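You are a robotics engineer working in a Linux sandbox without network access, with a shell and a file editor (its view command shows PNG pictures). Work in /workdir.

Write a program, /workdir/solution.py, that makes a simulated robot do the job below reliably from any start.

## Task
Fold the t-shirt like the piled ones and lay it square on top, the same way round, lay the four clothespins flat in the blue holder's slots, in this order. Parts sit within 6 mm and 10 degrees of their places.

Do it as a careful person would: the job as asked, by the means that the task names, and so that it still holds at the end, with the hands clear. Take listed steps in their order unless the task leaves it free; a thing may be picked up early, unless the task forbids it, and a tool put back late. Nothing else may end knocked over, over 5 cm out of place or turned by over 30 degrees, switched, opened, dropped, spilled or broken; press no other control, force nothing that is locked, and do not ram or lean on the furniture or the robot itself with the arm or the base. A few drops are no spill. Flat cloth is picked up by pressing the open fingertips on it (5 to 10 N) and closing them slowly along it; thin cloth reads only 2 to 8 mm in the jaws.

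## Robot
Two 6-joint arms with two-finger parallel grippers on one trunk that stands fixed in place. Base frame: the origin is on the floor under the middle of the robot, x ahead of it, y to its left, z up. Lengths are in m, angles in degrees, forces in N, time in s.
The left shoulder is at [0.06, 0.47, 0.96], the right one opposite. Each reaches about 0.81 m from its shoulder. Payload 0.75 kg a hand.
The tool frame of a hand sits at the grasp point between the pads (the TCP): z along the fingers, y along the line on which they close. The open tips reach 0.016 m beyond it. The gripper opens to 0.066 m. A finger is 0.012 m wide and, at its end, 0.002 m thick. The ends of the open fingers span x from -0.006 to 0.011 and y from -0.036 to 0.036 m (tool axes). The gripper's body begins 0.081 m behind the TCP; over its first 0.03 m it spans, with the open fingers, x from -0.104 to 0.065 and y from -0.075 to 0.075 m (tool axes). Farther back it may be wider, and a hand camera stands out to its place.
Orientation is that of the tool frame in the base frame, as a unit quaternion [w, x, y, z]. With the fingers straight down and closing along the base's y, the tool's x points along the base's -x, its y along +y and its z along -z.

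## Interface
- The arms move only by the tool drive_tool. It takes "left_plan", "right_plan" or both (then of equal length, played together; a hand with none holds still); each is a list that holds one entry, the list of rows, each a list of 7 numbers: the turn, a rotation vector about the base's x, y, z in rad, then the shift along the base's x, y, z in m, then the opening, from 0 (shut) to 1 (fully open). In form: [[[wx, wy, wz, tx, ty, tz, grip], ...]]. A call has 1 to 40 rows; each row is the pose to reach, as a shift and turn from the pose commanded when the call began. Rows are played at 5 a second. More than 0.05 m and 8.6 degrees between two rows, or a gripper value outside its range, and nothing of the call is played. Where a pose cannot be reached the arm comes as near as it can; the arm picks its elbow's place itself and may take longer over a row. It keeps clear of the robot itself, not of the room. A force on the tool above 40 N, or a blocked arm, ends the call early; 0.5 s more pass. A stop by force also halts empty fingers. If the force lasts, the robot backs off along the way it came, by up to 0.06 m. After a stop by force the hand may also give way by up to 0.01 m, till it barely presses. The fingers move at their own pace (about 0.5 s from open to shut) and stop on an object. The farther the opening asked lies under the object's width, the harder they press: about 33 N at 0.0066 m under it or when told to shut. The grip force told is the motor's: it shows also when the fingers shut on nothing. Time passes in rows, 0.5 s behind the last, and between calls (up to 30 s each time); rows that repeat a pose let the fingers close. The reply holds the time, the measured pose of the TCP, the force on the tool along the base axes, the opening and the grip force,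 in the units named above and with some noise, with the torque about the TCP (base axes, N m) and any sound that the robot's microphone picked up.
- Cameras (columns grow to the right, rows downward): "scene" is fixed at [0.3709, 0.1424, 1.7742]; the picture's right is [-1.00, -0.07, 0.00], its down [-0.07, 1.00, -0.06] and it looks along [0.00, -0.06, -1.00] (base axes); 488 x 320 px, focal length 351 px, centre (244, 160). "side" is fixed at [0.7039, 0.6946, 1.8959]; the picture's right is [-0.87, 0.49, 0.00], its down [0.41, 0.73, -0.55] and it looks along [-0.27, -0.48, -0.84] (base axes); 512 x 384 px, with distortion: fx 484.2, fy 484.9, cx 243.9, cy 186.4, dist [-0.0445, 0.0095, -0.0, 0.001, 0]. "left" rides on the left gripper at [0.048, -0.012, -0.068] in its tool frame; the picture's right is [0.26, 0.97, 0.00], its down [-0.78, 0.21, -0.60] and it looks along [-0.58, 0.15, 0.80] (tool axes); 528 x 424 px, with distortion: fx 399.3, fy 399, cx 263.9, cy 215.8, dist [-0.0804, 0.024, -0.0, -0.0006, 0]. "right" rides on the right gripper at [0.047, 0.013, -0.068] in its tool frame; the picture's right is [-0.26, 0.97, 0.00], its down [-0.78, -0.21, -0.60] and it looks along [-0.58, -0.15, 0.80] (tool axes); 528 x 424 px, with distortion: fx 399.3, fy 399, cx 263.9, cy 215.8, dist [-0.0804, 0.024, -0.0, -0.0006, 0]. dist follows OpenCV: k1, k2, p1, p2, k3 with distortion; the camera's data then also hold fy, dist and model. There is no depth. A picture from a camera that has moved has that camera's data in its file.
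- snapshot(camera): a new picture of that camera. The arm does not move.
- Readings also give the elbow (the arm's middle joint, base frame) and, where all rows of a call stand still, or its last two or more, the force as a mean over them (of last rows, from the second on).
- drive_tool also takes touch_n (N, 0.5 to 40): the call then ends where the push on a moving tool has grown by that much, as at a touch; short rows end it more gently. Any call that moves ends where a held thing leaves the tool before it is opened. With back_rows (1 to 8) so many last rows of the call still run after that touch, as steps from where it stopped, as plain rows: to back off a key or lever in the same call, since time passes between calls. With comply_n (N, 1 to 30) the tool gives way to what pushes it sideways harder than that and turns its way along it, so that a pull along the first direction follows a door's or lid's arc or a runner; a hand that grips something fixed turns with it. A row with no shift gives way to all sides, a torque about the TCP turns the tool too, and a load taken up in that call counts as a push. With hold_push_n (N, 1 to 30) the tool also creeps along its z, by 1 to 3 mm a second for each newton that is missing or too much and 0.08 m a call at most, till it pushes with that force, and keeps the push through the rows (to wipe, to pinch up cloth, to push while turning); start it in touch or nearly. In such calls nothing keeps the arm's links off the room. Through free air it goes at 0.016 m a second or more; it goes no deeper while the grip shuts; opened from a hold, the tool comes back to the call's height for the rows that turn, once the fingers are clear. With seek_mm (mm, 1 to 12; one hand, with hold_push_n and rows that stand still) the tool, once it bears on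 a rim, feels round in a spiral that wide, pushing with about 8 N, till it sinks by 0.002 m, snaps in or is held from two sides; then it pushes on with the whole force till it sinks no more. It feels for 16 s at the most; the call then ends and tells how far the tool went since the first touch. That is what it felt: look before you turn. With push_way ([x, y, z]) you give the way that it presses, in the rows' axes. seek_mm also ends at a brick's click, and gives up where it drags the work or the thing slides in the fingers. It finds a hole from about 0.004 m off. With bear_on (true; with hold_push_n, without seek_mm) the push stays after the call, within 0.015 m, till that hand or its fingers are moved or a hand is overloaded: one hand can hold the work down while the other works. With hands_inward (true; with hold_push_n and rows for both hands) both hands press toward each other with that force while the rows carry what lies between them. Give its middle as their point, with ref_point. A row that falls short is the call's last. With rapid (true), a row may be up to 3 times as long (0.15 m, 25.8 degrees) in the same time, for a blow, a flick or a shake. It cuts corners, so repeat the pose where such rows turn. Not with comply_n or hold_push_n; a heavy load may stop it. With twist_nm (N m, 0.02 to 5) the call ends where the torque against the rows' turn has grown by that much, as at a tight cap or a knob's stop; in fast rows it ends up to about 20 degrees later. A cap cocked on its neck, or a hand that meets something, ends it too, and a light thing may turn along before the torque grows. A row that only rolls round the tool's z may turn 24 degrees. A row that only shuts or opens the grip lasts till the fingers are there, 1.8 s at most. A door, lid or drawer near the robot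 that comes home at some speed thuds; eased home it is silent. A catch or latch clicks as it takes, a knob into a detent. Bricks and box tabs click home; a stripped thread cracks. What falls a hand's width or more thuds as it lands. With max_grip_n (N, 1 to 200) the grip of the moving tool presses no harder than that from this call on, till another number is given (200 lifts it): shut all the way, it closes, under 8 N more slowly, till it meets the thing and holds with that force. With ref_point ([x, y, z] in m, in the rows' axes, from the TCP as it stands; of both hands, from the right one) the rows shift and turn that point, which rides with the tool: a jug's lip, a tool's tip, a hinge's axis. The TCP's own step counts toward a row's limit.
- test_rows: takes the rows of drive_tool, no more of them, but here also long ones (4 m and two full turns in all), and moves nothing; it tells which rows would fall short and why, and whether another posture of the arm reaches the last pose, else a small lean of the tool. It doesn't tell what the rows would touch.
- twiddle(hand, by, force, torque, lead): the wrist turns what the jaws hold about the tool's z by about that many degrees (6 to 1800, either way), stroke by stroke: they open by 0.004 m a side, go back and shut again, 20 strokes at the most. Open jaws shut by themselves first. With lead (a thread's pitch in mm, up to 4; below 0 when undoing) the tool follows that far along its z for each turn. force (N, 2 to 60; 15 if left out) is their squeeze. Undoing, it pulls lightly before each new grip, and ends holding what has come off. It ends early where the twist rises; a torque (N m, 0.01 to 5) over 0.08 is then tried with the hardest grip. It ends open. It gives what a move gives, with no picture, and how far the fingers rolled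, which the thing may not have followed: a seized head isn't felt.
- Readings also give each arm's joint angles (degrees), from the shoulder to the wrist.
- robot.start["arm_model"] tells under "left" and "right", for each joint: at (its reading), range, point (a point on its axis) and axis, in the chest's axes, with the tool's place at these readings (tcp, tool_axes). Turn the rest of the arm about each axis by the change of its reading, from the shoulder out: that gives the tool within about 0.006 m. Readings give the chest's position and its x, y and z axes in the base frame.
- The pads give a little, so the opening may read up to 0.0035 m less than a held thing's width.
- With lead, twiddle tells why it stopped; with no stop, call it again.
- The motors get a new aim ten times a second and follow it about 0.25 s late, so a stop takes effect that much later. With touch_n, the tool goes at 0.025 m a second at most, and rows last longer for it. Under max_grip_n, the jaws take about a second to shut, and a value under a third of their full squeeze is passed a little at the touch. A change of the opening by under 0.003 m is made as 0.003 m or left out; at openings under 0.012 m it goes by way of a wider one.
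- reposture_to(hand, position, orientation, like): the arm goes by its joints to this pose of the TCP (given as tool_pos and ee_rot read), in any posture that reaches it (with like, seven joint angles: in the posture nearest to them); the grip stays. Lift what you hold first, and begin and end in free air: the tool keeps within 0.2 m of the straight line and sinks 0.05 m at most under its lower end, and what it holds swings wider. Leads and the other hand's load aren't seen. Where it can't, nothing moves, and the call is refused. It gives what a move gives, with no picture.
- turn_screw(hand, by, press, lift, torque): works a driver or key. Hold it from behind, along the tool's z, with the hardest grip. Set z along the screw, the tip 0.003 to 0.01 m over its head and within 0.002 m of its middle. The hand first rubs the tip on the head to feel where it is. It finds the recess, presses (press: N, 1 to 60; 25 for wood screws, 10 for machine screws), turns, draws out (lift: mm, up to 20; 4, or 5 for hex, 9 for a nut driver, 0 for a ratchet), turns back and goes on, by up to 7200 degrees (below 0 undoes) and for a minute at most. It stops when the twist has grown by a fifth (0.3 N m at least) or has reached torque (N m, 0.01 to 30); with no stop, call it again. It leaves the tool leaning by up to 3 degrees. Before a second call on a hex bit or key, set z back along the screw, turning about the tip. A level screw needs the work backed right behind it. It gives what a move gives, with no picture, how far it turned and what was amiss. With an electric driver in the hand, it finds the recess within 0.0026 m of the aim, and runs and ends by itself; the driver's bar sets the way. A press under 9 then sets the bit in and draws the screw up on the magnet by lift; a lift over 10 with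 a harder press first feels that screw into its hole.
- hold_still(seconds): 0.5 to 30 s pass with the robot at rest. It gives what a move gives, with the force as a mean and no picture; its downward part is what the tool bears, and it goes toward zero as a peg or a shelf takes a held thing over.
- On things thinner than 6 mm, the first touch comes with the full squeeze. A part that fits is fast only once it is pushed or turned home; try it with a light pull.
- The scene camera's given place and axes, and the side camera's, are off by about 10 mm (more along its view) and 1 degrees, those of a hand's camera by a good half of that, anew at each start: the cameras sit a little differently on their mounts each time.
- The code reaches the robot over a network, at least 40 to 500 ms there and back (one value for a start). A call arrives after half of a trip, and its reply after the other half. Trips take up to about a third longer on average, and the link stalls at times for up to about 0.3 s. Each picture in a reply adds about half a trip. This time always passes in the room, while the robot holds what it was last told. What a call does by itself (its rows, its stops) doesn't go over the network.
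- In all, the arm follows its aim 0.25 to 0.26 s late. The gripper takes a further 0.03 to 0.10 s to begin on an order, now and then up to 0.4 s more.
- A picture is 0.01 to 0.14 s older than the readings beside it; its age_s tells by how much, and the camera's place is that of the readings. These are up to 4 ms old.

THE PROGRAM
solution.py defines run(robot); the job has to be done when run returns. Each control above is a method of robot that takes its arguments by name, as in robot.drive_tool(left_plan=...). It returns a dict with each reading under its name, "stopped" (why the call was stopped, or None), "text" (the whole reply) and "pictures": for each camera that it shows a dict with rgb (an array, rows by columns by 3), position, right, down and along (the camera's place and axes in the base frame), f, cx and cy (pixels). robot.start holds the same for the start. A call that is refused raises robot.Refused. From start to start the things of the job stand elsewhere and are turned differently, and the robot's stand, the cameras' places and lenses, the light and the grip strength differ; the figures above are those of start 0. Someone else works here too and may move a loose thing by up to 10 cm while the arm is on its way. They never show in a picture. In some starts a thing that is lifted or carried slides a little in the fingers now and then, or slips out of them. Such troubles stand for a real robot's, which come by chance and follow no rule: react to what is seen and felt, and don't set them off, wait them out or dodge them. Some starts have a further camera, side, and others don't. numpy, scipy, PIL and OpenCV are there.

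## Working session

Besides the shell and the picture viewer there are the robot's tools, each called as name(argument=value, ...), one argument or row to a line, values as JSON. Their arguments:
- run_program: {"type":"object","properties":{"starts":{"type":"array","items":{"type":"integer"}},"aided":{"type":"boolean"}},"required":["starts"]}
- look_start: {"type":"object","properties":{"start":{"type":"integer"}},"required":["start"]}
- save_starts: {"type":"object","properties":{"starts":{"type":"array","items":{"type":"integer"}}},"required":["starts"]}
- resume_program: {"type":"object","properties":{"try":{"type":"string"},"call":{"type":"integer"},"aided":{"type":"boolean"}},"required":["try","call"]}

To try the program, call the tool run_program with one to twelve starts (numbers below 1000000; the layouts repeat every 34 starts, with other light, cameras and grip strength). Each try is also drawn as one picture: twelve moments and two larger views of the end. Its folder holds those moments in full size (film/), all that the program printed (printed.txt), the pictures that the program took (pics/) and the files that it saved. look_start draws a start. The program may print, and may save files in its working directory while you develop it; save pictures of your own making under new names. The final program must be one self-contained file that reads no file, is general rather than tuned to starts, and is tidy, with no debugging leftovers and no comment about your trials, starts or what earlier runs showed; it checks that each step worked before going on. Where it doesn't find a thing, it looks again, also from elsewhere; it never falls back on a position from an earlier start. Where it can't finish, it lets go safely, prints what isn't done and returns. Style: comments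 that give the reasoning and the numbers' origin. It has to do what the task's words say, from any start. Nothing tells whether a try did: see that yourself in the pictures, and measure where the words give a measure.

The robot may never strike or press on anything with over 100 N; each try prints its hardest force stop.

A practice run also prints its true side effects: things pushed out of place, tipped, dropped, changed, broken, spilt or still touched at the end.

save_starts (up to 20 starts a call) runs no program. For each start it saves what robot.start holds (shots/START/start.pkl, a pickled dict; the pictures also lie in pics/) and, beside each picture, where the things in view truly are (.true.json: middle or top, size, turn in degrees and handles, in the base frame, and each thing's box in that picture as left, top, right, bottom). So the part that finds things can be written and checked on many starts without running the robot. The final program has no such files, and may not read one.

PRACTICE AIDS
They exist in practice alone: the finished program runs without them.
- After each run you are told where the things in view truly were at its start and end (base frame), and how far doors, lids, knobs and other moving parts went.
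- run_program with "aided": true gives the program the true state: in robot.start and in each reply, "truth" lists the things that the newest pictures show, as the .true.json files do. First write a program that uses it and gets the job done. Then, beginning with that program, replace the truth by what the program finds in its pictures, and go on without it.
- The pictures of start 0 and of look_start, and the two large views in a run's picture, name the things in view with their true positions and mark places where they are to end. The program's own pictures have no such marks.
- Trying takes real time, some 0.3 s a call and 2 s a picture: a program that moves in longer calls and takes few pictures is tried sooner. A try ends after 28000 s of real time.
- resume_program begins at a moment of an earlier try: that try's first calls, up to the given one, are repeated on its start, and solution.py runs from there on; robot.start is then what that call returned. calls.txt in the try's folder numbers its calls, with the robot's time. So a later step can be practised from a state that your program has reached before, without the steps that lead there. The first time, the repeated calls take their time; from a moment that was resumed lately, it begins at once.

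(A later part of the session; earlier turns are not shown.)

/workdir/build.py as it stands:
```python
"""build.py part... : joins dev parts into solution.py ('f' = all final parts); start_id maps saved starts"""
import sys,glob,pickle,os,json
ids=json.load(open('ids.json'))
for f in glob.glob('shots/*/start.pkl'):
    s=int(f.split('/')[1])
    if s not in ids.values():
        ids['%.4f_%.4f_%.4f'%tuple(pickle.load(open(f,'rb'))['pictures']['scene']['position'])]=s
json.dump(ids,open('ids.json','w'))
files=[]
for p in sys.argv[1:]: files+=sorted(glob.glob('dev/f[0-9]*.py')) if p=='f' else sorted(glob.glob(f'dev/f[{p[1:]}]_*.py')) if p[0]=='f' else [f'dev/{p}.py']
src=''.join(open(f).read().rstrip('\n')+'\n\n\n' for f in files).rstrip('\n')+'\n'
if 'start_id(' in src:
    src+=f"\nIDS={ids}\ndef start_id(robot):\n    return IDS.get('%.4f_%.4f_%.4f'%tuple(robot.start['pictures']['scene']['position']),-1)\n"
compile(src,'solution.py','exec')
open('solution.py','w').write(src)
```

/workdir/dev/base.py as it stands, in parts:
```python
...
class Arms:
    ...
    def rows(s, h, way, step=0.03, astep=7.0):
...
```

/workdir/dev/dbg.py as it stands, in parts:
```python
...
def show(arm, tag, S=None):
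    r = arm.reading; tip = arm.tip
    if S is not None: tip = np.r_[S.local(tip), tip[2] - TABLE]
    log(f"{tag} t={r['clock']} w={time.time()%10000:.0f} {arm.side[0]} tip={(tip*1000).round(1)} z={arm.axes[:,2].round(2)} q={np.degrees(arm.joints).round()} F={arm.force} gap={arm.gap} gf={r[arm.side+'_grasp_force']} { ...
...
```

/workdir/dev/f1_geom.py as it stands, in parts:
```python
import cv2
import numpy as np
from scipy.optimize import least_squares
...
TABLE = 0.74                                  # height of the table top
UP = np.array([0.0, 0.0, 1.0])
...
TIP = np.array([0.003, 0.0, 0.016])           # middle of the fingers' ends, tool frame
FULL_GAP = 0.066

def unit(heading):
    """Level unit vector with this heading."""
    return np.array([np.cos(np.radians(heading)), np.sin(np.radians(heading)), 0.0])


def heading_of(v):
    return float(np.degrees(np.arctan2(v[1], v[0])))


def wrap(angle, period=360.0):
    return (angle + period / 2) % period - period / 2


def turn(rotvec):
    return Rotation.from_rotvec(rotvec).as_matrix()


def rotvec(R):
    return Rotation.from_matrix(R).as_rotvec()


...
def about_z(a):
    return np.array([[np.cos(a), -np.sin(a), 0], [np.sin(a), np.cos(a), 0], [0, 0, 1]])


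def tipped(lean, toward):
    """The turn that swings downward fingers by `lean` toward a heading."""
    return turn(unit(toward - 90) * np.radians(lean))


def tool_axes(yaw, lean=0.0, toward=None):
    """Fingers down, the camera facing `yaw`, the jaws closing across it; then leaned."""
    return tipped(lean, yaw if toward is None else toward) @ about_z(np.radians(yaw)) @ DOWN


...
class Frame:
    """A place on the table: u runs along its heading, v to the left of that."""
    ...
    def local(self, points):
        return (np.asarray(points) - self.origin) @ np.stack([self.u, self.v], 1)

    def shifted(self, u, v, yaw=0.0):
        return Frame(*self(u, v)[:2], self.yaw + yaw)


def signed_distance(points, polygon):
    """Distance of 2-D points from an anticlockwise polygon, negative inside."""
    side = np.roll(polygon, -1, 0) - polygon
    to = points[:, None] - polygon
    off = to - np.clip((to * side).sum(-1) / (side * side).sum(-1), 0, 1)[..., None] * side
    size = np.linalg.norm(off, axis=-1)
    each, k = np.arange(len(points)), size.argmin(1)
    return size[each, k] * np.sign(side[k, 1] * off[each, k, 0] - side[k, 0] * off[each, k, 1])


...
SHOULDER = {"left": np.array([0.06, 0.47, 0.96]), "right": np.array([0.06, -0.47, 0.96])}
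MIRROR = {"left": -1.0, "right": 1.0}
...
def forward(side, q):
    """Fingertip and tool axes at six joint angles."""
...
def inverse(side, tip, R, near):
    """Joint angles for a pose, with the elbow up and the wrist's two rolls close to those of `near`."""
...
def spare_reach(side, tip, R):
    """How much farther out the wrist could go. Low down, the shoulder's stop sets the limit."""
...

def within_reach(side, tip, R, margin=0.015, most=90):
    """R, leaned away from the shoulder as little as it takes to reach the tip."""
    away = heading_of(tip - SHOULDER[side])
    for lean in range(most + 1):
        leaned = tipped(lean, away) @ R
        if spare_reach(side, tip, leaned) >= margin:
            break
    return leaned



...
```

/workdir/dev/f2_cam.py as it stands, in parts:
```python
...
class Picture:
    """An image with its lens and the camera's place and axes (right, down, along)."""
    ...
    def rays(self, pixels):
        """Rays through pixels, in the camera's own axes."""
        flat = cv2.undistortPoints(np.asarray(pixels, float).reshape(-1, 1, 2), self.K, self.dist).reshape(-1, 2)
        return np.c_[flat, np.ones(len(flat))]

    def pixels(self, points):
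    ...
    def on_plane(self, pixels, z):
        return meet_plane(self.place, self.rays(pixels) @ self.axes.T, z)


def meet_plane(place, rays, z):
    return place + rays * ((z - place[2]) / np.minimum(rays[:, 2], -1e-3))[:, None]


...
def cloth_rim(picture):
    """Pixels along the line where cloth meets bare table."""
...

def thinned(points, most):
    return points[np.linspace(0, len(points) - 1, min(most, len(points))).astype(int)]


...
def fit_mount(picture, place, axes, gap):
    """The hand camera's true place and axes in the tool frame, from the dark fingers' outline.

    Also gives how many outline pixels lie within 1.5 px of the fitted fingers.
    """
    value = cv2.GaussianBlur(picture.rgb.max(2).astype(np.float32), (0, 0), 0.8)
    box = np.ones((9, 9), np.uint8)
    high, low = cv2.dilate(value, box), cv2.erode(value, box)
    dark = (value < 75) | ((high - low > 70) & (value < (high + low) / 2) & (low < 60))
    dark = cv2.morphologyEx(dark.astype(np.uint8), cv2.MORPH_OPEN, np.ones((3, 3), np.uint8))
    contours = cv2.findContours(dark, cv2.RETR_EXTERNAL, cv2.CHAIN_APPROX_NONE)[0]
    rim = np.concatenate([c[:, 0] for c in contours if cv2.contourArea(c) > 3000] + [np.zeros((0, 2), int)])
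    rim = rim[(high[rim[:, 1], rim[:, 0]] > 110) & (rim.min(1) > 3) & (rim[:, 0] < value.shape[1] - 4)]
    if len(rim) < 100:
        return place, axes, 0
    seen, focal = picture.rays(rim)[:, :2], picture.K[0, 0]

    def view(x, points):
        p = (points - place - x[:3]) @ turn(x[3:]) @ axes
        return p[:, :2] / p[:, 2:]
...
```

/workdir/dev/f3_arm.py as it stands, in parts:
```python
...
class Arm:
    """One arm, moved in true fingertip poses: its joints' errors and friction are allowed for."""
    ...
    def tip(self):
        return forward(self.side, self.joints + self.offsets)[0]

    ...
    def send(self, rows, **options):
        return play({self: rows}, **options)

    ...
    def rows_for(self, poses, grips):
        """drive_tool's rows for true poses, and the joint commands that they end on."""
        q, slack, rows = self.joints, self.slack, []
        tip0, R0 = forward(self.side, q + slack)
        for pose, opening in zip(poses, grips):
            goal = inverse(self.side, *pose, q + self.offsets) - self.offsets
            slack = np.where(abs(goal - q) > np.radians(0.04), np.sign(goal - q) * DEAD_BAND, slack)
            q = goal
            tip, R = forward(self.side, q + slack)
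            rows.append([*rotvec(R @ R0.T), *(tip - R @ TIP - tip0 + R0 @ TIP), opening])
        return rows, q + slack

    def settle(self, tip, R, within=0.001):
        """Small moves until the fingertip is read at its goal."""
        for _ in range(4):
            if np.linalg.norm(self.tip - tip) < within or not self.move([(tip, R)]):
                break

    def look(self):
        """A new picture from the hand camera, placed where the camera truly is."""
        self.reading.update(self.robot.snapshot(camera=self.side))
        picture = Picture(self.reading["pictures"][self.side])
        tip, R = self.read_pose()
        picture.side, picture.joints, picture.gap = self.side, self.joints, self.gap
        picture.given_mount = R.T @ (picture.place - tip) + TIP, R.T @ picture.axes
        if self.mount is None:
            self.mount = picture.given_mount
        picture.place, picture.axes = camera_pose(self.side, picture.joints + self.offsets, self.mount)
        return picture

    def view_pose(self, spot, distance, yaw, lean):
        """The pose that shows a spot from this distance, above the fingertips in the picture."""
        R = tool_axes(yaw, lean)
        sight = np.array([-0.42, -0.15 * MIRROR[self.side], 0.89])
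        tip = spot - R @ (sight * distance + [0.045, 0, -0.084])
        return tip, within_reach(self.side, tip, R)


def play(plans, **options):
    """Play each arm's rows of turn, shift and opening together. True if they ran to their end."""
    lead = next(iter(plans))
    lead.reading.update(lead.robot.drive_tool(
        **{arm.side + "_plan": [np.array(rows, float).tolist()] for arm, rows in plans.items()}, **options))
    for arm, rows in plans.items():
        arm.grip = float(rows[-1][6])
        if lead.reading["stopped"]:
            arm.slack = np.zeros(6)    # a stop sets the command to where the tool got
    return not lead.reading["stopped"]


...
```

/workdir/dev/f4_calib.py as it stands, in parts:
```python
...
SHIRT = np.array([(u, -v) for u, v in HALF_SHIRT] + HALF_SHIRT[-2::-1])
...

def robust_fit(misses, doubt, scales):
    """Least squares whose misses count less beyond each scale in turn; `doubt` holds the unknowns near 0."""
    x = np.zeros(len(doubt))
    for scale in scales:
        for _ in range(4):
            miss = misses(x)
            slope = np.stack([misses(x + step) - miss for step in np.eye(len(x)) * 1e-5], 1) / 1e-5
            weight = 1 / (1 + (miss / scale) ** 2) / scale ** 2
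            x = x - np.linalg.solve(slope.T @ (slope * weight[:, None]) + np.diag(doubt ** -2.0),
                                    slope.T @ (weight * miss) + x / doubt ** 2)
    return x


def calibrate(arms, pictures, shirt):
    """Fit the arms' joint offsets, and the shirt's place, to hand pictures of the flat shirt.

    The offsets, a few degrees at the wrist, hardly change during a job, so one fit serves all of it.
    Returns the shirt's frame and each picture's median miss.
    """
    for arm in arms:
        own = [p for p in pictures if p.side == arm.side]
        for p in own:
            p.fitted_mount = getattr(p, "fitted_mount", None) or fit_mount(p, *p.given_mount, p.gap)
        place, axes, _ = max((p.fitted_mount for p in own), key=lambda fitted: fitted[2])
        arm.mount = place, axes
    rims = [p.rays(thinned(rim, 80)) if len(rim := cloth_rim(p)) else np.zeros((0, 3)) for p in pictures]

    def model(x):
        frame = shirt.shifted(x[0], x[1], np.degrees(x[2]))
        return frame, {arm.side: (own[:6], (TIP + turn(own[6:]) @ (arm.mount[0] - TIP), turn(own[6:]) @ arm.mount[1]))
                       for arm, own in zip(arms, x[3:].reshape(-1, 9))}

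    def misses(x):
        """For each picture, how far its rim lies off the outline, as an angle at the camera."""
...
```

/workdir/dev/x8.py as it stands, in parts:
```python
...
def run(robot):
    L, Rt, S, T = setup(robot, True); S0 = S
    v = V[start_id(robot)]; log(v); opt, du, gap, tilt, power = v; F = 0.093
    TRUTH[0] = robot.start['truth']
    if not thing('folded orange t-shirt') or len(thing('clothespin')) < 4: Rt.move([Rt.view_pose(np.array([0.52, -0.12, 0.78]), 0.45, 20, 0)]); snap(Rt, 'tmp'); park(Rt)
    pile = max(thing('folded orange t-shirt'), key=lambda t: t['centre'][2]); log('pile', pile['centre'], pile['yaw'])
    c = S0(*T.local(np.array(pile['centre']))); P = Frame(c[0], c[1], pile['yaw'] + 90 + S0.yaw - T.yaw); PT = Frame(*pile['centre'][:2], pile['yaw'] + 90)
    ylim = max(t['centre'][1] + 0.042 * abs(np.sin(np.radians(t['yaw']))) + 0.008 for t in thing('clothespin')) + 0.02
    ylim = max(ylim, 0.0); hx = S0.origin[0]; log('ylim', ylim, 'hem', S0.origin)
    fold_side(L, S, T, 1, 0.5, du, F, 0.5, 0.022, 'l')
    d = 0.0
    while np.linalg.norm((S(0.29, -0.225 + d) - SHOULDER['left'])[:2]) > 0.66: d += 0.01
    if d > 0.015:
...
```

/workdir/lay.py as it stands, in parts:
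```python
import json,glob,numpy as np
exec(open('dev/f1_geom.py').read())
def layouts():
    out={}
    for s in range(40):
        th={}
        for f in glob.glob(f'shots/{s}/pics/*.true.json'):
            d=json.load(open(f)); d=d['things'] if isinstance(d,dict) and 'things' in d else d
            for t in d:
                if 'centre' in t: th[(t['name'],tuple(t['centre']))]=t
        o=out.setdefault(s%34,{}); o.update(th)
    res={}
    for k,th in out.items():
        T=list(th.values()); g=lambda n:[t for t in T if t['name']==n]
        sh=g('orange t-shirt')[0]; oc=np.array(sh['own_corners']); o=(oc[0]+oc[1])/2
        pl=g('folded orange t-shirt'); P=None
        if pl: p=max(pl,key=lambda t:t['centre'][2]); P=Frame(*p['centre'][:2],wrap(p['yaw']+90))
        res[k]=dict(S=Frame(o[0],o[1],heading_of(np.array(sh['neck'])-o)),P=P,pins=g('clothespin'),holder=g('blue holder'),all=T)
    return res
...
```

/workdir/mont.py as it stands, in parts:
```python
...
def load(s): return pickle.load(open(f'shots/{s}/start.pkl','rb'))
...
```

View /workdir/pics/a.png

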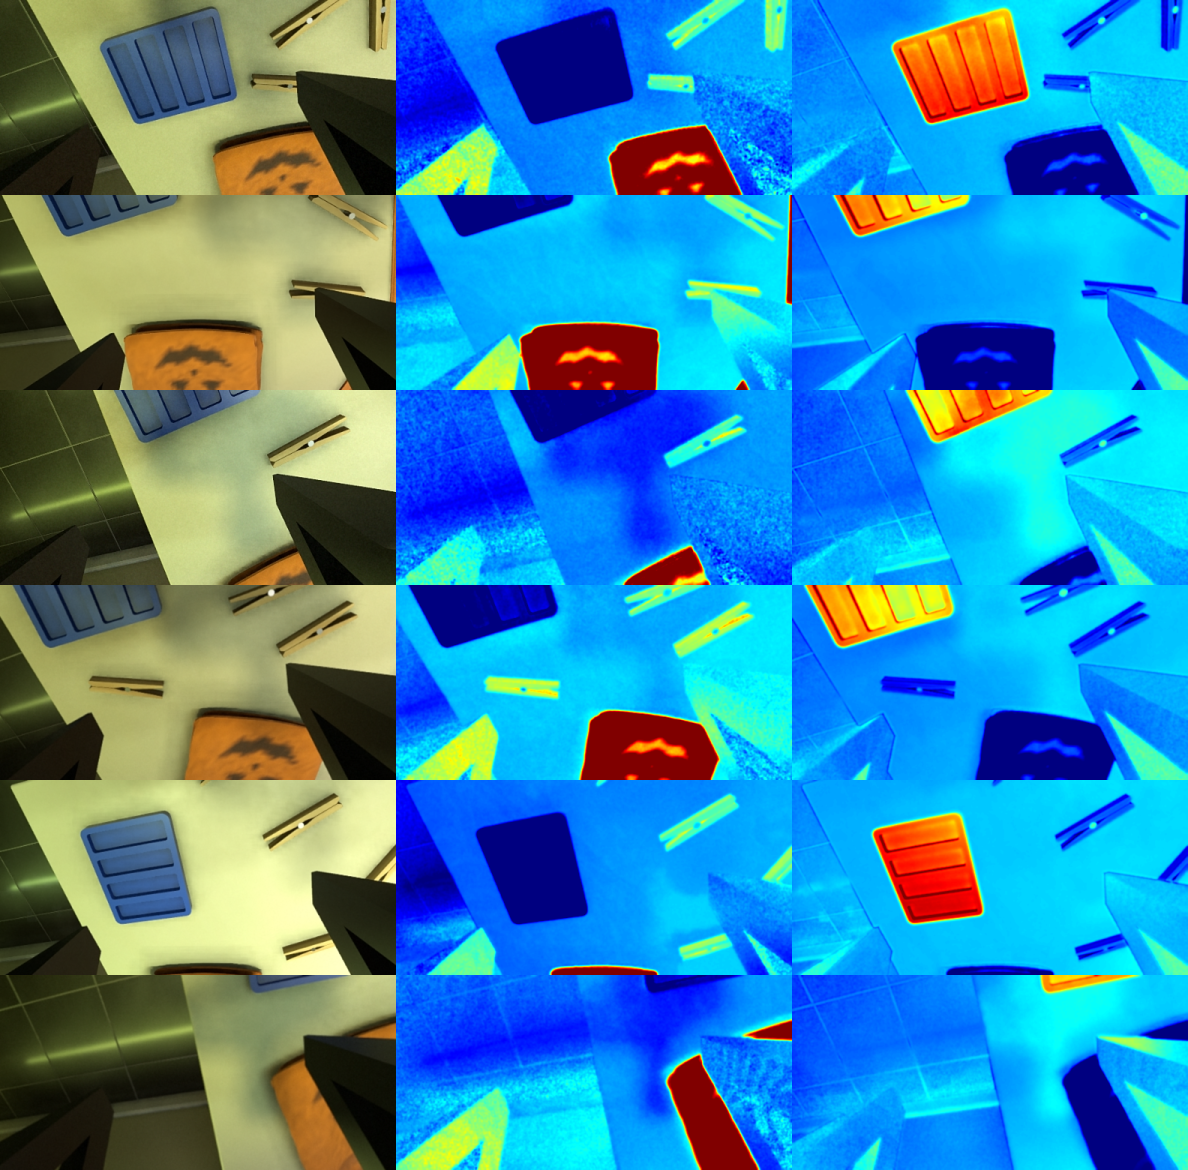

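```bash
cd /workdir; mkdir -p old; cp -r dev old/dev018; python3 - <<'E'
import re
g=open('dev/f1_geom.py').read()
i=g.index('def within_reach'); 
g=g[:i]+'''def within_reach(side, tip, R, margin=0.015):
    """R, leaned away from the shoulder as little as it takes to reach the tip."""
    away = heading_of(tip - SHOULDER[side])
    leaned = [tipped(lean, away) @ R for lean in range(81)]
    return max(leaned, key=lambda R: min(spare_reach(side, tip, R), margin))


def easy_yaw(side, tip, yaw):
    """Of `yaw` and its opposite, the one that keeps the last joint far from its stops."""
    away = heading_of(tip - SHOULDER[side])
    return away + wrap(yaw - away, 180)


def box(length, width):
    """An anticlockwise rectangle about the origin."""
    return np.array([[1, -1], [1, 1], [-1, 1], [-1, -1]]) * [length / 2, width / 2]


def robust_fit(misses, doubt, scales):
    """Least squares whose misses count less beyond each scale in turn; `doubt` holds the unknowns near 0."""
    x, doubt = np.zeros(len(doubt)), np.asarray(doubt)
    for scale in scales:
        for _ in range(4):
            miss = misses(x)
            slope = np.stack([misses(x + step) - miss for step in np.eye(len(x)) * 1e-5], 1) / 1e-5
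            weight = 1 / (1 + (miss / scale) ** 2) / scale ** 2
            x = x - np.linalg.solve(slope.T @ (slope * weight[:, None]) + np.diag(doubt ** -2.0),
                                    slope.T @ (weight * miss) + x / doubt ** 2)
    return x
'''
g=g.replace('''def signed_distance(''','''def frame_at(point, yaw):
    return Frame(point[0], point[1], yaw)


def apart(a, b):
    """Distance of two points as seen from above."""
    return float(np.hypot(a[0] - b[0], a[1] - b[1]))


def signed_distance(''').replace("Frame(*self(u, v)[:2], self.yaw + yaw)","frame_at(self(u, v), self.yaw + yaw)")
g=g.replace('''

def unit(heading):''','''

class Unfinished(Exception):
    """A step that could not be done."""


def unit(heading):''',1)
open('dev/f1_geom.py','w').write(g)

c=open('dev/f2_cam.py').read()
a=c.index('def meet_plane'); b=c.index('def thinned')
c=c[:a].rstrip('\n')+'''

    def from_above(self, image, frame, half, height, step):
        """An image of this picture's size, laid on a level square round a frame: rows along u, columns along v."""
        grid = np.arange(-round(half / step), round(half / step) + 1) * step
        at = self.pixels(frame(grid[:, None, None], grid[:, None], height)).astype(np.float32)
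        return cv2.remap(image.astype(np.float32), at[..., 0], at[..., 1], cv2.INTER_LINEAR)

    @cached_property
    def kinds(self):
        """Masks of cloth, holder, wood and bare table.

        Ratios of colours keep their values in shadow. In redness, cloth gives over 0.15, the table
        under 0.03 and the pins 0.06 to 0.1 more than the table. Only the holder is more blue than red.
        """
        r, g, b = cv2.split(cv2.GaussianBlur(self.rgb.astype(np.float32), (0, 0), 0.8))
        redness, blueness = (r - g) / (r + g + 30), (b - r) / (b + r + 30)
        cloth, holder = (redness > 0.125) & (r > 60), blueness > 0.07
        table = (redness < 0.07) & (g > 85) & ~holder
        wood = redness > (np.median(redness[table]) if table.any() else 0.0) + 0.04
        # Fingers and cloth are reddish as well, but they are broader than any dark or red part of a pin.
        for broad, size in ((np.maximum(r, g) < 60, 15), (redness > 0.17, 11)):
            wood &= ~grown(opened(broad, size), 9)
        return {"cloth": opened(cloth, 3), "holder": opened(holder, 3), "wood": opened(wood, 3), "table": table}

    def rim(self, kind):
        """Pixels along the line where a kind of thing meets bare table."""
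        by_table = grown(self.kinds["table"], 7)
        by_table[:2], by_table[-2:], by_table[:, :2], by_table[:, -2:] = 0, 0, 0, 0
        found = [np.zeros((0, 2))]
        for contour in contours(self.kinds[kind], 150):
            along = np.roll(contour, -3, 0) - np.roll(contour, 3, 0)
            along = along / np.maximum(np.linalg.norm(along, axis=1), 1e-6)[:, None]
            # A contour runs through a thing's last pixels, about half a pixel inside its edge.
            edge = contour + 0.4 * np.c_[-along[:, 1], along[:, 0]]
            found.append(edge[by_table[contour[:, 1], contour[:, 0]]])
        return np.concatenate(found)


def meet_plane(place, rays, z):
    return place + rays * ((z - place[2]) / np.minimum(rays[:, 2], -1e-3))[:, None]


def grown(mask, size):
    return cv2.dilate(mask.astype(np.uint8), np.ones((size, size), np.uint8)) > 0


def opened(mask, size):
    return cv2.morphologyEx(mask.astype(np.uint8), cv2.MORPH_OPEN, np.ones((size, size), np.uint8)) > 0


def contours(mask, least_area):
    found = cv2.findContours(mask.astype(np.uint8), cv2.RETR_EXTERNAL, cv2.CHAIN_APPROX_NONE)[0]
    return [contour[:, 0] for contour in found if cv2.contourArea(contour) > least_area]


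'''+c[b:]
c=c.replace('''    box = np.ones((9, 9), np.uint8)
    high, low = cv2.dilate(value, box), cv2.erode(value, box)''','''    high, low = cv2.dilate(value, np.ones((9, 9))), cv2.erode(value, np.ones((9, 9)))''')
c=c.replace('''    dark = cv2.morphologyEx(dark.astype(np.uint8), cv2.MORPH_OPEN, np.ones((3, 3), np.uint8))
    contours = cv2.findContours(dark, cv2.RETR_EXTERNAL, cv2.CHAIN_APPROX_NONE)[0]
    rim = np.concatenate([c[:, 0] for c in contours if cv2.contourArea(c) > 3000] + [np.zeros((0, 2), int)])''','''    rim = np.concatenate(contours(opened(dark, 3), 3000) + [np.zeros((0, 2), int)])''')
open('dev/f2_cam.py','w').write(c)
g=open('dev/f1_geom.py').read().replace('import cv2\n','from functools import cached_property\n\nimport cv2\n',1); open('dev/f1_geom.py','w').write(g)
k=open('dev/f4_calib.py').read()
a=k.index('def robust_fit'); b=k.index('def calibrate')
k=k[:a]+k[b:]
k=k.replace('len(rim := cloth_rim(p))','len(rim := p.rim("cloth"))')
open('dev/f4_calib.py','w').write(k)
E
cat > dev/f5_find.py <<'E'
# ---------------------------------------------------------------- finding things

# Lengths and widths, measured in the hand camera's pictures. A pin's and a slot's u runs along
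# them, the holder's across its slots, and the pile's toward the collars.
PIN, PIN_TOP = box(0.084, 0.016), 0.016
HOLDER, HOLDER_TOP = box(0.132, 0.106), 0.013
SLOT_PITCH = 0.0305
PILE_LENGTH, PILE_WIDTH, PILE_TOP = 0.229, 0.189, 0.042
PILE = box(PILE_LENGTH, PILE_WIDTH)
WORKSPACE = Frame(0.5, 0.1, 0), 0.65   # a square that holds all the table within the arms' reach


def match_shape(inside, outside, area, step, polygon, band, yaws):
    """How well a shape fits at each cell of a map and at each yaw.

    The score is the mean of `inside` within the shape plus that of `outside` in a band round it.
    Returns a function that gives the best frame and its score, and then strikes that place out.
    """
    cells = int((np.linalg.norm(polygon, axis=1).max() + band) / step) + 1
    grid = np.stack(np.meshgrid(*[np.arange(-cells, cells + 1) * step] * 2, indexing="ij"), -1).reshape(-1, 2)
    scores = []
    for yaw in yaws:
        off = signed_distance(grid @ about_z(np.radians(yaw))[:2, :2], polygon).reshape(2 * cells + 1, -1)
        parts = (inside, off <= 0), (outside, (off > band / 3) & (off <= band))
        scores.append(sum(cv2.filter2D(image, -1, (part / part.sum()).astype(np.float32),
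                                       borderType=cv2.BORDER_CONSTANT) for image, part in parts))
    best, which = np.max(scores, 0), np.argmax(scores, 0)
    places = (np.moveaxis(np.indices(best.shape), 0, -1) - len(best) // 2) * step

    def next_best():
        cell = np.unravel_index(best.argmax(), best.shape)
        frame, score = area.shifted(*places[cell], yaws[which[cell]]), float(best[cell])
        own = (places - places[cell]) @ about_z(np.radians(yaws[which[cell]]))[:2, :2]
        best[(abs(own) < abs(polygon).max(0) * 1.5).all(-1)] = -1
        return frame, score

    return next_best


def evidence(pictures, kind, area, half, height, step):
    """A map that is 1 where the pictures show a kind of thing, -1 on bare table and 0 where neither is seen."""
    maps = [p.from_above(p.kinds[kind] * 1.0 - (p.kinds["table"] & ~p.kinds[kind]), area, half, height, step)
            for p in pictures]
    return np.sum(maps, 0) / np.maximum(np.sum(np.abs(maps), 0), 1)


def fit_outline(pictures, kind, frame, polygon, heights, gate=0.025, doubt=(0.02, 0.02, 0.15)):
    """Move a frame till an upright prism in it has the outline that the pictures show.

    Also gives how many outline pixels lie within 3 mm of the prism.
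    """
    rim = np.concatenate([[p.on_plane(pixels, TABLE + h) for h in heights]
                          for p in pictures if len(pixels := thinned(p.rim(kind), 1500))]
                         + [np.zeros((len(heights), 0, 3))], 1)

    def moved(x):
        return frame.shifted(x[0], x[1], np.degrees(x[2]))

    def misses(x, rim):
        return np.min([signed_distance(moved(x).local(level), polygon) for level in rim], 0)

    rim = rim[:, abs(misses(np.zeros(3), rim)) < gate]
    used = rim[:, thinned(np.arange(rim.shape[1]), 250)]
    x = robust_fit(lambda x: misses(x, used), doubt, (0.015, 0.006, 0.002))
    return moved(x), int((abs(misses(x, rim)) < 0.003).sum())


def find_shirt(pictures):
    """The flat shirt's frame, at the middle of its hem and pointing to its collar, or None."""
    seen = evidence(pictures, "cloth", *WORKSPACE, 0.003, 0.008)
    middle = np.array([0.22, 0.0])
    frame, score = match_shape(seen, -seen, WORKSPACE[0], 0.008, SHIRT - middle, 0.04, range(-45, 46, 5))()
    if score > 0.8:                    # 2 for a shirt in full view, so two fifths of it must show
        return fit_outline(pictures, "cloth", frame, SHIRT - middle, [0.003])[0].shifted(*-middle)


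def find_pile(pictures, shirt):
    """The pile's frame, or None. The flat shirt, if given, is left out of the search."""
    seen = evidence(pictures, "cloth", *WORKSPACE, 0.025, 0.005)
    grid = (np.arange(len(seen)) - len(seen) // 2) * 0.005
    cells = WORKSPACE[0](grid[:, None, None], grid[:, None]).reshape(-1, 3)
    seen[signed_distance(shirt.local(cells), SHIRT).reshape(seen.shape) < 0.02] = -1
    frame, score = match_shape(seen, -seen, WORKSPACE[0], 0.005, PILE, 0.03, range(-90, 90, 5))()
    if score > 1.1:
        return fit_outline(pictures, "cloth", frame, PILE, PILE_HEIGHTS)[0]


# The piled shirts' edges are rounded, so their outline comes from between these heights.
PILE_HEIGHTS = [0.008, 0.02, 0.032]


def find_holder(pictures):
    """The holder's frame, or None."""
    seen = evidence(pictures, "holder", *WORKSPACE, 0.008, 0.004)
    frame, score = match_shape(seen, -seen, WORKSPACE[0], 0.004, HOLDER, 0.02, range(-90, 90, 6))()
    if score > 1.1:
        return fit_outline(pictures, "holder", frame, HOLDER, [0.001, HOLDER_TOP])[0]


def slots_of(holder):
    return [holder.shifted(SLOT_PITCH * k, 0, 90) for k in (-1.5, -0.5, 0.5, 1.5)]


def find_pins(picture, near, half, height=0.0):
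    """Frames of the pins that show whole within `half` of a point, lying `height` above the table."""
    area, middle = frame_at(near, 0), height + PIN_TOP / 2
    wood = picture.kinds["wood"]
    seen = picture.from_above(wood, area, half, middle, 0.002)
    clear = picture.from_above(grown(picture.kinds["table"] | picture.kinds["holder"], 5) & ~wood,
                               area, half, middle, 0.002)
    next_best, pins = match_shape(seen, clear, area, 0.002, PIN, 0.014, range(-90, 90, 6)), []
    while (match := next_best())[1] > 1.3:
        pin = match[0]
        for _ in range(3):             # the wood round the match gives its middle and axis more finely
            cells = np.argwhere(picture.from_above(wood, pin, 0.06, middle, 0.0005) > 0.5) * 0.0005 - 0.06
            cells = cells[abs(cells[:, 1]) < 0.013]
            low, high = np.percentile(cells, [1, 99], axis=0)
            spread = np.cov(cells.T)
            pin = pin.shifted(*(low + high) / 2,
                              np.degrees(np.arctan2(2 * spread[0, 1], spread[0, 0] - spread[1, 1])) / 2)
        if 0.074 < high[0] - low[0] < 0.102:
            pins.append(pin)
    return pins
E
cat > t.py <<'E'
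import pickle,sys,json,glob,time
for f in sorted(glob.glob('dev/f[1-5]*.py')): exec(open(f).read())
import lay
Ls=lay.layouts()
for s in range(40):
    d=pickle.load(open(f'shots/{s}/start.pkl','rb')); t=time.time()
    S=find_shirt([Picture(d['pictures']['scene'])]); T=Ls[s%34]['S']
    p=Picture(d['pictures']['right']); pins=find_pins(p,np.array([0.4,-0.1,0]),0.3); H=find_holder([p]); P=find_pile([p],T)
    e=lambda a,b,per:None if a is None or b is None else (*(b.local(a.origin)*1000).round().astype(int).tolist(),round(wrap(a.yaw-b.yaw,per)))
    tp=[Frame(*t['centre'][:2],t['yaw']) for t in Ls[s%34]['pins']]; h=Ls[s%34]['holder']
    print(s,e(S,T,360),'H',e(H,Frame(*h[0]['centre'][:2],h[0]['yaw']),180),'P',e(P,Ls[s%34]['P'],180),[e(q,min(tp,key=lambda a:apart(a.origin,q.origin)),180) for q in pins],round(time.time()-t,1))
E
python3 t.py
```

```text
0 (-7, -4, 0) H (-13, 5, -2) P (14, -1, -3) [(17, -6, -2)] 2.6
1 (28, 5, 0) H (-2, 3, 2) P (-21, 16, -2) [] 2.5
2 (-8, -13, 0) H (-14, 10, 2) P (-55, -2, 1) [(-12, 20, 0)] 2.7
3 (-4, -5, 0) H (15, -24, -5) P (-35, 21, -6) [(20, 12, -3)] 2.4
4 (-3, -58, 0) H (-36, -4, 0) P (-11, 43, -1) [(-34, -8, -1)] 2.6
5 (8, 0, 0) H None P (-46, -4, 4) [] 2.7
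6 (-5, -12, 0) H None P (-31, 29, 1) [] 2.0
7 (2, 0, 0) H None P (-57, 17, -1) [(0, -17, 1)] 2.5
8 (2, -6, 0) H (15, -25, 1) P (1, -24, 0) [(19, 17, 1), (-24, -7, 1)] 2.8
9 (-8, -3, 1) H None P (-16, 15, 0) [] 2.2
10 (25, -6, 1) H None P (30, 27, 4) [(-12, 21, 6)] 2.5
11 (0, 7, 0) H (-9, -3, -1) P None [(-6, 7, -1), (13, 7, 0)] 2.3
12 (-2, 22, 0) H None P (-30, -10, 13) [] 1.9
13 (-2, -15, 1) H (30, -10, 0) P (-33, -37, 3) [(-31, -10, 0), (-26, 12, 1)] 2.5
14 (-19, 17, 0) H (3, 31, 6) P (4, 5, 7) [(-12, -5, 7), (18, 4, 6), (-21, -4, 5), (-18, 18, 58)] 2.8
15 (-1, -2, 1) H (26, 29, 1) P (15, -18, -2) [(-33, -19, 2), (-37, -9, 0), (-33, -19, 2), (-30, 0, -41)] 2.8
16 (16, 12, -1) H (-30, -6, -1) P (-26, -34, -2) [(-22, -4, 0)] 2.9
17 (9, 4, 0) H None P (10, -8, -1) [(7, 11, 0)] 2.9
18 (-8, -27, 1) H None P (-16, 1, 1) [(12, 14, 3), (18, -7, 3), (12, 14, 3)] 2.7
19 (-5, -2, 0) H (-17, -12, 3) P (51, 13, 2) [(-14, 9, 3), (-14, 9, 3), (-14, 9, 3)] 2.9
20 (9, -7, 0) H (-27, 4, 3) P (17, 7, 6) [] 2.4
21 (1, -6, 0) H None P (-39, -4, 4) [] 2.8
22 (-6, 27, 0) H (-23, -10, -2) P (-5, 32, -3) [(-10, -22, -3), (21, 11, -2), (-2, -16, -76), (20, -5, 39)] 2.9
23 (0, 0, 0) H (-2, 14, -1) P (-36, 9, -1) [] 1.6
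24 (-28, -13, 0) H None P (-42, -4, 3) [] 1.5
25 (-8, 3, 0) H (-15, -8, -1) P (-38, 8, -4) [(10, 5, 5)] 1.6
26 (26, 12, 0) H None P (-38, -4, -2) [(12, -1, -2)] 1.8
27 (-15, -15, 0) H (1, 4, 0) P (-9, 1, -3) [(0, -5, -1), (-4, 2, 5)] 1.9
28 (-17, -2, 1) H (9, 18, -1) P (-61, 7, 0) [(-9, -18, 0), (22, -12, 1), (-9, -18, 0)] 1.9
29 (5, 14, 0) H (1, 28, 5) P None [(15, 3, 4), (12, 0, 5)] 1.9
30 (-3, 0, 1) H None P None [] 1.8
31 (17, 15, 0) H (-10, 0, 2) P (-38, -19, 1) [(13, 5, -1), (-4, -20, -74)] 1.8
32 (2, -11, 0) H (14, -14, -3) P (-40, 7, -8) [(20, -8, -4)] 2.4
33 (-5, -9, 1) H None P (-36, 11, -3) [(-4, -6, -1)] 2.6
34 (-20, -15, 0) H (-13, 4, -2) P (-3, 7, -2) [] 2.5
35 (2, -23, 0) H (-11, 12, -2) P (-23, 21, -3) [] 2.0
36 (0, 1, 0) H (-11, -4, 1) P (-33, 1, 1) [(-9, 4, 1), (10, 2, 0)] 2.0
37 (3, 9, 0) H None P None [] 1.9
38 (-13, 13, 1) H None P (6, 37, -1) [(-31, 9, 0)] 1.9
39 (-4, -1, 1) H None P (-51, -8, 5) [(-1, -2, -3)] 1.8
```

```bash
cd /workdir; python3 - <<'E'
f=open('dev/f5_find.py').read()
f=f.replace("        if 0.074 < high[0] - low[0] < 0.102:\n","        if 0.074 < high[0] - low[0] < 0.102 and all(apart(pin.origin, other.origin) > 0.01 for other in pins):\n")
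f=f.replace('''# The piled shirts' edges are rounded, so their outline comes from between these heights.
PILE_HEIGHTS = [0.008, 0.02, 0.032]


''','').replace("PILE = box(PILE_LENGTH, PILE_WIDTH)\n","PILE = box(PILE_LENGTH, PILE_WIDTH)\nPILE_HEIGHTS = [0.008, 0.02, 0.032]    # its edges are rounded, so its outline comes from between these\n")
open('dev/f5_find.py','w').write(f)
a=open('dev/f3_arm.py').read()
a=a.replace('''            rows.append([*rotvec(R @ R0.T), *(tip - R @ TIP - tip0 + R0 @ TIP), opening])
''','''            # Where friction or a joint's stop asks for more than one row may do, later rows catch up.
            step, swing = tip - R @ TIP - last, rotvec(R @ last_R.T)
            last = last + step * min(1, 0.048 / max(np.linalg.norm(step), 1e-9))
            last_R = turn(swing * min(1, np.radians(8.3) / max(np.linalg.norm(swing), 1e-9))) @ last_R
            rows.append([*rotvec(last_R @ R0.T), *(last - tip0 + R0 @ TIP), opening])
''').replace('''        for pose, opening in zip(poses, grips):
''','''        last, last_R = tip0 - R0 @ TIP, R0
        for pose, opening in zip(poses, grips):
''')
i=a.index('    def view_pose'); j=a.index('def play')
a=a[:i]+'''    def travel(self, tip, R, grip=None):
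        """Through free air by the joints, which keeps the wrist's rolls off their stops, and not lower than need be."""
        start, goal = self.joints + self.offsets, inverse(self.side, tip, R, np.zeros(6))
        way, floor = [], min(self.tip[2], tip[2])
        for share in np.linspace(0, 1, int(np.degrees(abs(goal - start)).max() / 12) + 2)[1:]:
            point, axes = forward(self.side, start + (goal - start) * share)
            way.append((np.r_[point[:2], max(point[2], floor)], axes))
        return self.move(way, grip)

    def rise(self, height):
        """Straight up to at least this height over the table."""
        tip = np.r_[self.tip[:2], TABLE + height]
        if tip[2] > self.tip[2] + 0.005:
            self.move([(tip, within_reach(self.side, tip, self.axes))])

    def park(self):
        """Out of the other arm's way and of the cameras' view."""
        self.rise(0.14)
        self.travel(SHOULDER[self.side] + [0.26, -0.02 * MIRROR[self.side], 0.06], tool_axes(0))

    def view(self, spot, distance, yaw, lean=-15, grip=1.0):
        """A picture that shows a spot from this distance, in the half that the fingers leave free.

        The spot lies 25 degrees off the fingers' way, so a lean of -25 looks straight down.
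        """
        sight = np.array([-0.42, -0.15 * MIRROR[self.side], 0.89]) * distance + [0.045, 0, -0.084]
        away, poses = heading_of(spot - SHOULDER[self.side]), []
        for more in range(0, 61, 2):
            R = tipped(more, away) @ tool_axes(yaw, lean)
            poses.append((spot - R @ sight, R))
        self.travel(*max(poses, key=lambda pose: min(spare_reach(self.side, *pose), 0.02)), grip)
        return self.look()


'''+a[j:]
a=a.replace('''        self.reading.update(self.robot.snapshot(camera=self.side))
''','''        self.reading.update(self.robot.snapshot(camera=self.side))
''')
open('dev/f3_arm.py','w').write(a)
E
cat > dev/f6_survey.py <<'E'
# ---------------------------------------------------------------- the survey

# Views of the flat shirt as (u, v, distance, yaw, lean). They differ widely in the wrist's three
# angles, which is what tells the joints' offsets apart.
SHIRT_VIEWS = {
    "left": [(0.2, 0, 0.42, -15, -10), (0.25, 0.1, 0.3, -60, 0), (0.1, -0.05, 0.3, -90, -20),
             (0.3, -0.17, 0.25, -20, 20), (0.28, 0.1, 0.3, 60, 0), (0.02, 0.12, 0.2, 80, -10)],
    "right": [(0.2, -0.1, 0.45, 45, 10), (0.3, -0.2, 0.3, 40, 25), (0.2, -0.1, 0.45, 80, 10),
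              (0.05, -0.12, 0.3, 130, 0), (0.02, -0.16, 0.2, 50, 0)]}


def survey_shirt(robot, left, right):
    """Find the flat shirt and calibrate both arms on it. Returns its frame."""
    right.park()
    left.park()
    pictures = [Picture(robot.snapshot(camera="scene")["pictures"]["scene"])]
    for spot in ([0.45, 0.3], [0.5, 0.0], [0.65, 0.45], None):
        if shirt := find_shirt(pictures):
            break
        if spot is None:
            raise Unfinished("no flat shirt found")
        pictures.append(left.view(np.array([*spot, TABLE]), 0.45, -30, 0))
    pictures = []
    for arm in (right, left):
        pictures += [arm.view(shirt(u, v), *how) for u, v, *how in SHIRT_VIEWS[arm.side]]
        if arm is right:
            arm.park()
    shirt, misses = calibrate([left, right], pictures, shirt)
    if np.median(misses) > 0.008:      # a good fit leaves about 0.002 rad
        raise Unfinished("the shirt's outline does not fit the pictures")
    left.park()
    return shirt


def scan(right, shirt, wanted):
    """Pictures of the table on the shirt's right, from one place after another, till `wanted` finds enough."""
    pictures = []
    for u, v, yaw in ((0.1, -0.32, 10), (0.32, -0.42, 20), (0.06, -0.5, 0), (0.25, -0.28, 50), (0.0, -0.32, 90),
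                      (0.15, -0.5, 90), (0.2, -0.4, -40), (0.3, -0.58, -10), (0.1, -0.12, 60)):
        right.rise(0.14)
        pictures.append(right.view(shirt(u, v), 0.4, yaw, -8, grip=0.0))
        if found := wanted(pictures):
            return found


def pins_in(pictures):
    """All pins that the pictures show, each as the newest picture has it."""
    pins = []
    for picture in pictures[::-1]:
        if not hasattr(picture, "pins"):
            picture.pins = find_pins(picture, picture.on_plane([[264, 170]], TABLE)[0], 0.32)
        pins += [pin for pin in picture.pins if all(apart(pin.origin, other.origin) > 0.014 for other in pins)]
    return pins
E
cat > dev/f8_pins.py <<'E'
# ---------------------------------------------------------------- pins

PIN_GRIP = 0.006                       # fingertips over a pin's underside: they hold its upper two thirds
PIN_OPENING = 0.036 / FULL_GAP         # 10 mm to spare on either side of a pin


def pin_axes(tip, yaw):
    """Fingers down and closing across a pin."""
    return within_reach("right", tip, tool_axes(easy_yaw("right", tip, yaw)))


def nearest(frames, point, within):
    frame = min(frames, key=lambda frame: apart(frame.origin, point), default=None)
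    return frame if frame and apart(frame.origin, point) < within else None


def pick_pin(right, pin, height=0.0):
    """Lift the pin that lies at or near a frame. Returns its middle and its axis in the tool frame, or None."""
    right.rise(0.07)
    for _ in range(4):
        # Someone may move it up to 0.1 m, so the last look is from just above it.
        picture = right.view(pin(0, 0, height), 0.17, easy_yaw("right", pin.origin, pin.yaw), 0, PIN_OPENING)
        seen = nearest(find_pins(picture, pin.origin, 0.09, height), pin.origin, 0.03)
        if not seen:
            return None
        moved, pin = apart(seen.origin, pin.origin), seen
        if moved < 0.012:
            break
    tip = pin(0, 0, height + PIN_GRIP)
    R = pin_axes(tip, pin.yaw)
    right.move([(tip + UP * 0.04, R)])
    right.settle(tip + UP * 0.018, R, 0.002)
    right.move([(tip, R)], touch_n=12)
    right.settle(tip, R, 0.0025)
    right.send([[0] * 7], max_grip_n=15)
    held = right.axes.T @ (pin(0, 0, height) - right.tip), right.axes.T @ pin.u
    right.rise(height + 0.06)
    if 0.007 < right.gap < 0.02:
        return held[0] * [1, 0, 1], np.sign(held[1][0])
    return None


def put_pin(right, held, place, floor):
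    """Lay the held pin at a frame, on a floor this high over the table."""
    R = pin_axes(place.origin, place.yaw)
    tip = place(0, 0, floor) - R @ held[0]
    right.travel(tip + UP * 0.055, R)
    right.move([(tip + UP * 0.028, R)])
    right.settle(tip + UP * 0.016, R, 0.0012)
    right.move([(tip, R)], touch_n=8)
    right.send([[0] * 6 + [(right.gap + 0.011) / FULL_GAP]])
    right.move([(right.tip + UP * 0.02, R), (right.tip + UP * 0.07, R)], pace=0.5)
E
cat > dev/dbg.py <<'E'
import pickle, time, traceback
LOG = open('log.txt', 'w')
np.set_printoptions(suppress=True, linewidth=170, precision=4)
def log(*a): print(*a, file=LOG, flush=True)
TRUTH = [None]; COUNT = [0]; JOINTS = []
def thing(name):
    return [t for t in TRUTH[0] or [] if t['name'] == name]
def true_frame(truth):
    sh = [t for t in truth if t['name'] == 'orange t-shirt'][0]
    oc = np.array(sh['own_corners']); o = (oc[0] + oc[1]) / 2
    return Frame(o[0], o[1], heading_of(np.array(sh['neck']) - o))
def err(a, b, per=360):
    return None if a is None or b is None else (*(b.local(a.origin) * 1000).round(1).tolist(), round(wrap(a.yaw - b.yaw, per), 1))
def tf(t): return Frame(*t['centre'][:2], t['yaw'])
def report(S, tag):
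    sh = thing('orange t-shirt')
    if not sh: return
    sh = sh[0]
    log('>>', tag, [tuple(int(round(1000 * x)) for x in [*S.local(np.array(p)), p[2] - TABLE]) for p in sh['own_corners'] + [sh['neck']]], sh['lies_open'], round((sh['top_z'] - TABLE) * 1000))
def keep(p, tag, at=None):
    pic = dict(rgb=p.rgb, f=p.K[0, 0], fy=p.K[1, 1], cx=p.K[0, 2], cy=p.K[1, 2], dist=p.dist, position=p.place, right=p.axes[:, 0], down=p.axes[:, 1], along=p.axes[:, 2])
    pickle.dump(dict(pic=pic, truth=TRUTH[0], at=at, extra={k: v for k, v in vars(p).items() if k not in ('rgb', 'kinds', 'pins')}), open(f'{tag}.pkl', 'wb'))
    return p
def fixed(robot, cam, tag):
    if cam not in robot.start['pictures']: cam = 'scene'
    r = robot.snapshot(camera=cam); TRUTH[0] = r.get('truth'); return keep(Picture(r['pictures'][cam]), tag)
def show(arm, tag, S=None):
    r = arm.reading; tip = arm.tip
    if S is not None: tip = np.r_[S.local(tip), tip[2] - TABLE]
    log(f"{tag} t={r['clock']} {arm.side[0]} tip={(tip*1000).round(1)} z={arm.axes[:,2].round(2)} q={np.degrees(arm.joints).round()} F={arm.force} gap={arm.gap} {(r.get('stopped') or '')[:70]}")
STAGE = ['s']
def stage(name): STAGE[0] = name; COUNT[0] = 0; log('==', name)
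_look = Arm.look
def look(self):
    p = _look(self); TRUTH[0] = self.reading.get('truth'); tag = f'{STAGE[0]}{COUNT[0]}'; COUNT[0] += 1
    log('  pic', tag, self.side); return keep(p, tag, p.on_plane([[264, 130]], TABLE)[0])
Arm.look = look
_move = move
def move(ways, *a, **k):
    before = {arm: (arm.joints, arm.slack.copy(), arm.tip) for arm in ways}
    ok = _move(ways, *a, **k)
    for arm, way in ways.items():
        miss = np.linalg.norm(arm.tip - way[-1][0]); text = arm.reading['text'].split('\n')
        goal = inverse(arm.side, *way[-1], arm.joints + arm.offsets) - arm.offsets
        JOINTS.append(dict(side=arm.side, q0=before[arm][0], s0=before[arm][1], goal=goal, q=arm.joints, s=arm.slack.copy(), n=len(way), opt=k, ok=ok, d=way[-1][0] - before[arm][2], miss=arm.tip - way[-1][0], F=arm.force))
        if miss > 0.02 or not ok: log('   SHORT', arm.side, round(miss, 3), way[-1][0].round(3), (arm.reading['stopped'] or '')[:90], [l[:5] + l[55:170] for l in text if 'short' in l][:1])
    return ok
def guarded(job):
    def run(robot):
        try: job(robot)
        except Exception as e: log(traceback.format_exc()); print('ERR', repr(e)[:200])
        pickle.dump(JOINTS, open('joints.pkl', 'wb'))
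    return run
E
cat > dev/y1.py <<'E'
@guarded
def run(robot):
    rd = dict(robot.start); L, R = Arm(robot, 'left', rd), Arm(robot, 'right', rd); T = true_frame(robot.start['truth'])
    stage('C'); S = survey_shirt(robot, L, R); log('shirt', err(S, T), np.degrees(L.offsets).round(1), np.degrees(R.offsets).round(1))
    stage('S'); allt = {}
    def wanted(ps):
        for t in TRUTH[0]:
            if 'yaw' in t: allt[t['name'], tuple(t['centre'])] = t
        pins, H, P = pins_in(ps), find_holder(ps), find_pile(ps, S)
        g = lambda n: [tf(t) for t in sorted(allt.values(), key=lambda t: -t['centre'][2]) if t['name'] == n]
        log(len(ps), 'H', err(H, (g('blue holder') + [None])[0], 180), 'P', err(P, (g('folded orange t-shirt') + [None])[0] and g('folded orange t-shirt')[0].shifted(0, 0, 90), 180), [err(p, nearest(g('clothespin'), p.origin, 1), 180) for p in pins])
        return len(pins) >= 4 and H and P and (pins, H, P)
    pins, H, P = scan(R, S, wanted)
    stage('P')
    for d, yaw in ((0.35, 10), (0.35, 60), (0.4, -30)):
        p = R.view(P(0, 0, 0.03), d, yaw, -20, 0); log('pile', err(fit_outline([p], 'cloth', P, PILE, PILE_HEIGHTS)[0], tf(max(thing('folded orange t-shirt'), key=lambda t: t['centre'][2])).shifted(0, 0, 90), 180))
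    for k, pin in enumerate(pins[:4]):
        stage(f'K{k}_')
        held = pick_pin(R, pin); show(R, 'picked'); log('held', held)
        if not held: continue
        p = R.view(H(0, 0, 0.01), 0.24, easy_yaw('right', H.origin, H.yaw + 90), 0, None)
        H1, n = fit_outline([p], 'holder', H, HOLDER, [0.001, HOLDER_TOP]); log('holder', n, err(H1, H), err(H1, tf(thing('blue holder')[0]), 180), [t['centre'] for t in thing('clothespin')], R.tip); H = H1
        put_pin(R, held, slots_of(H)[k], 0.003); show(R, 'put')
        p = R.view(H(0, 0, 0.01), 0.22, easy_yaw('right', H.origin, H.yaw + 90), -15, 0); HT = tf(thing('blue holder')[0])
        log('true', [(err(tf(t), HT.shifted(0, 0, 90), 180), t['centre'][2], t['tilt']) for t in thing('clothespin') if apart(t['centre'], HT.origin) < 0.07])
        log('seen', [err(q, H.shifted(0, 0, 90), 180) for q in find_pins(p, H.origin, 0.1, 0.003)])
    R.park()
E
python3 build.py f dbg y1
```

```text
(no output)
```

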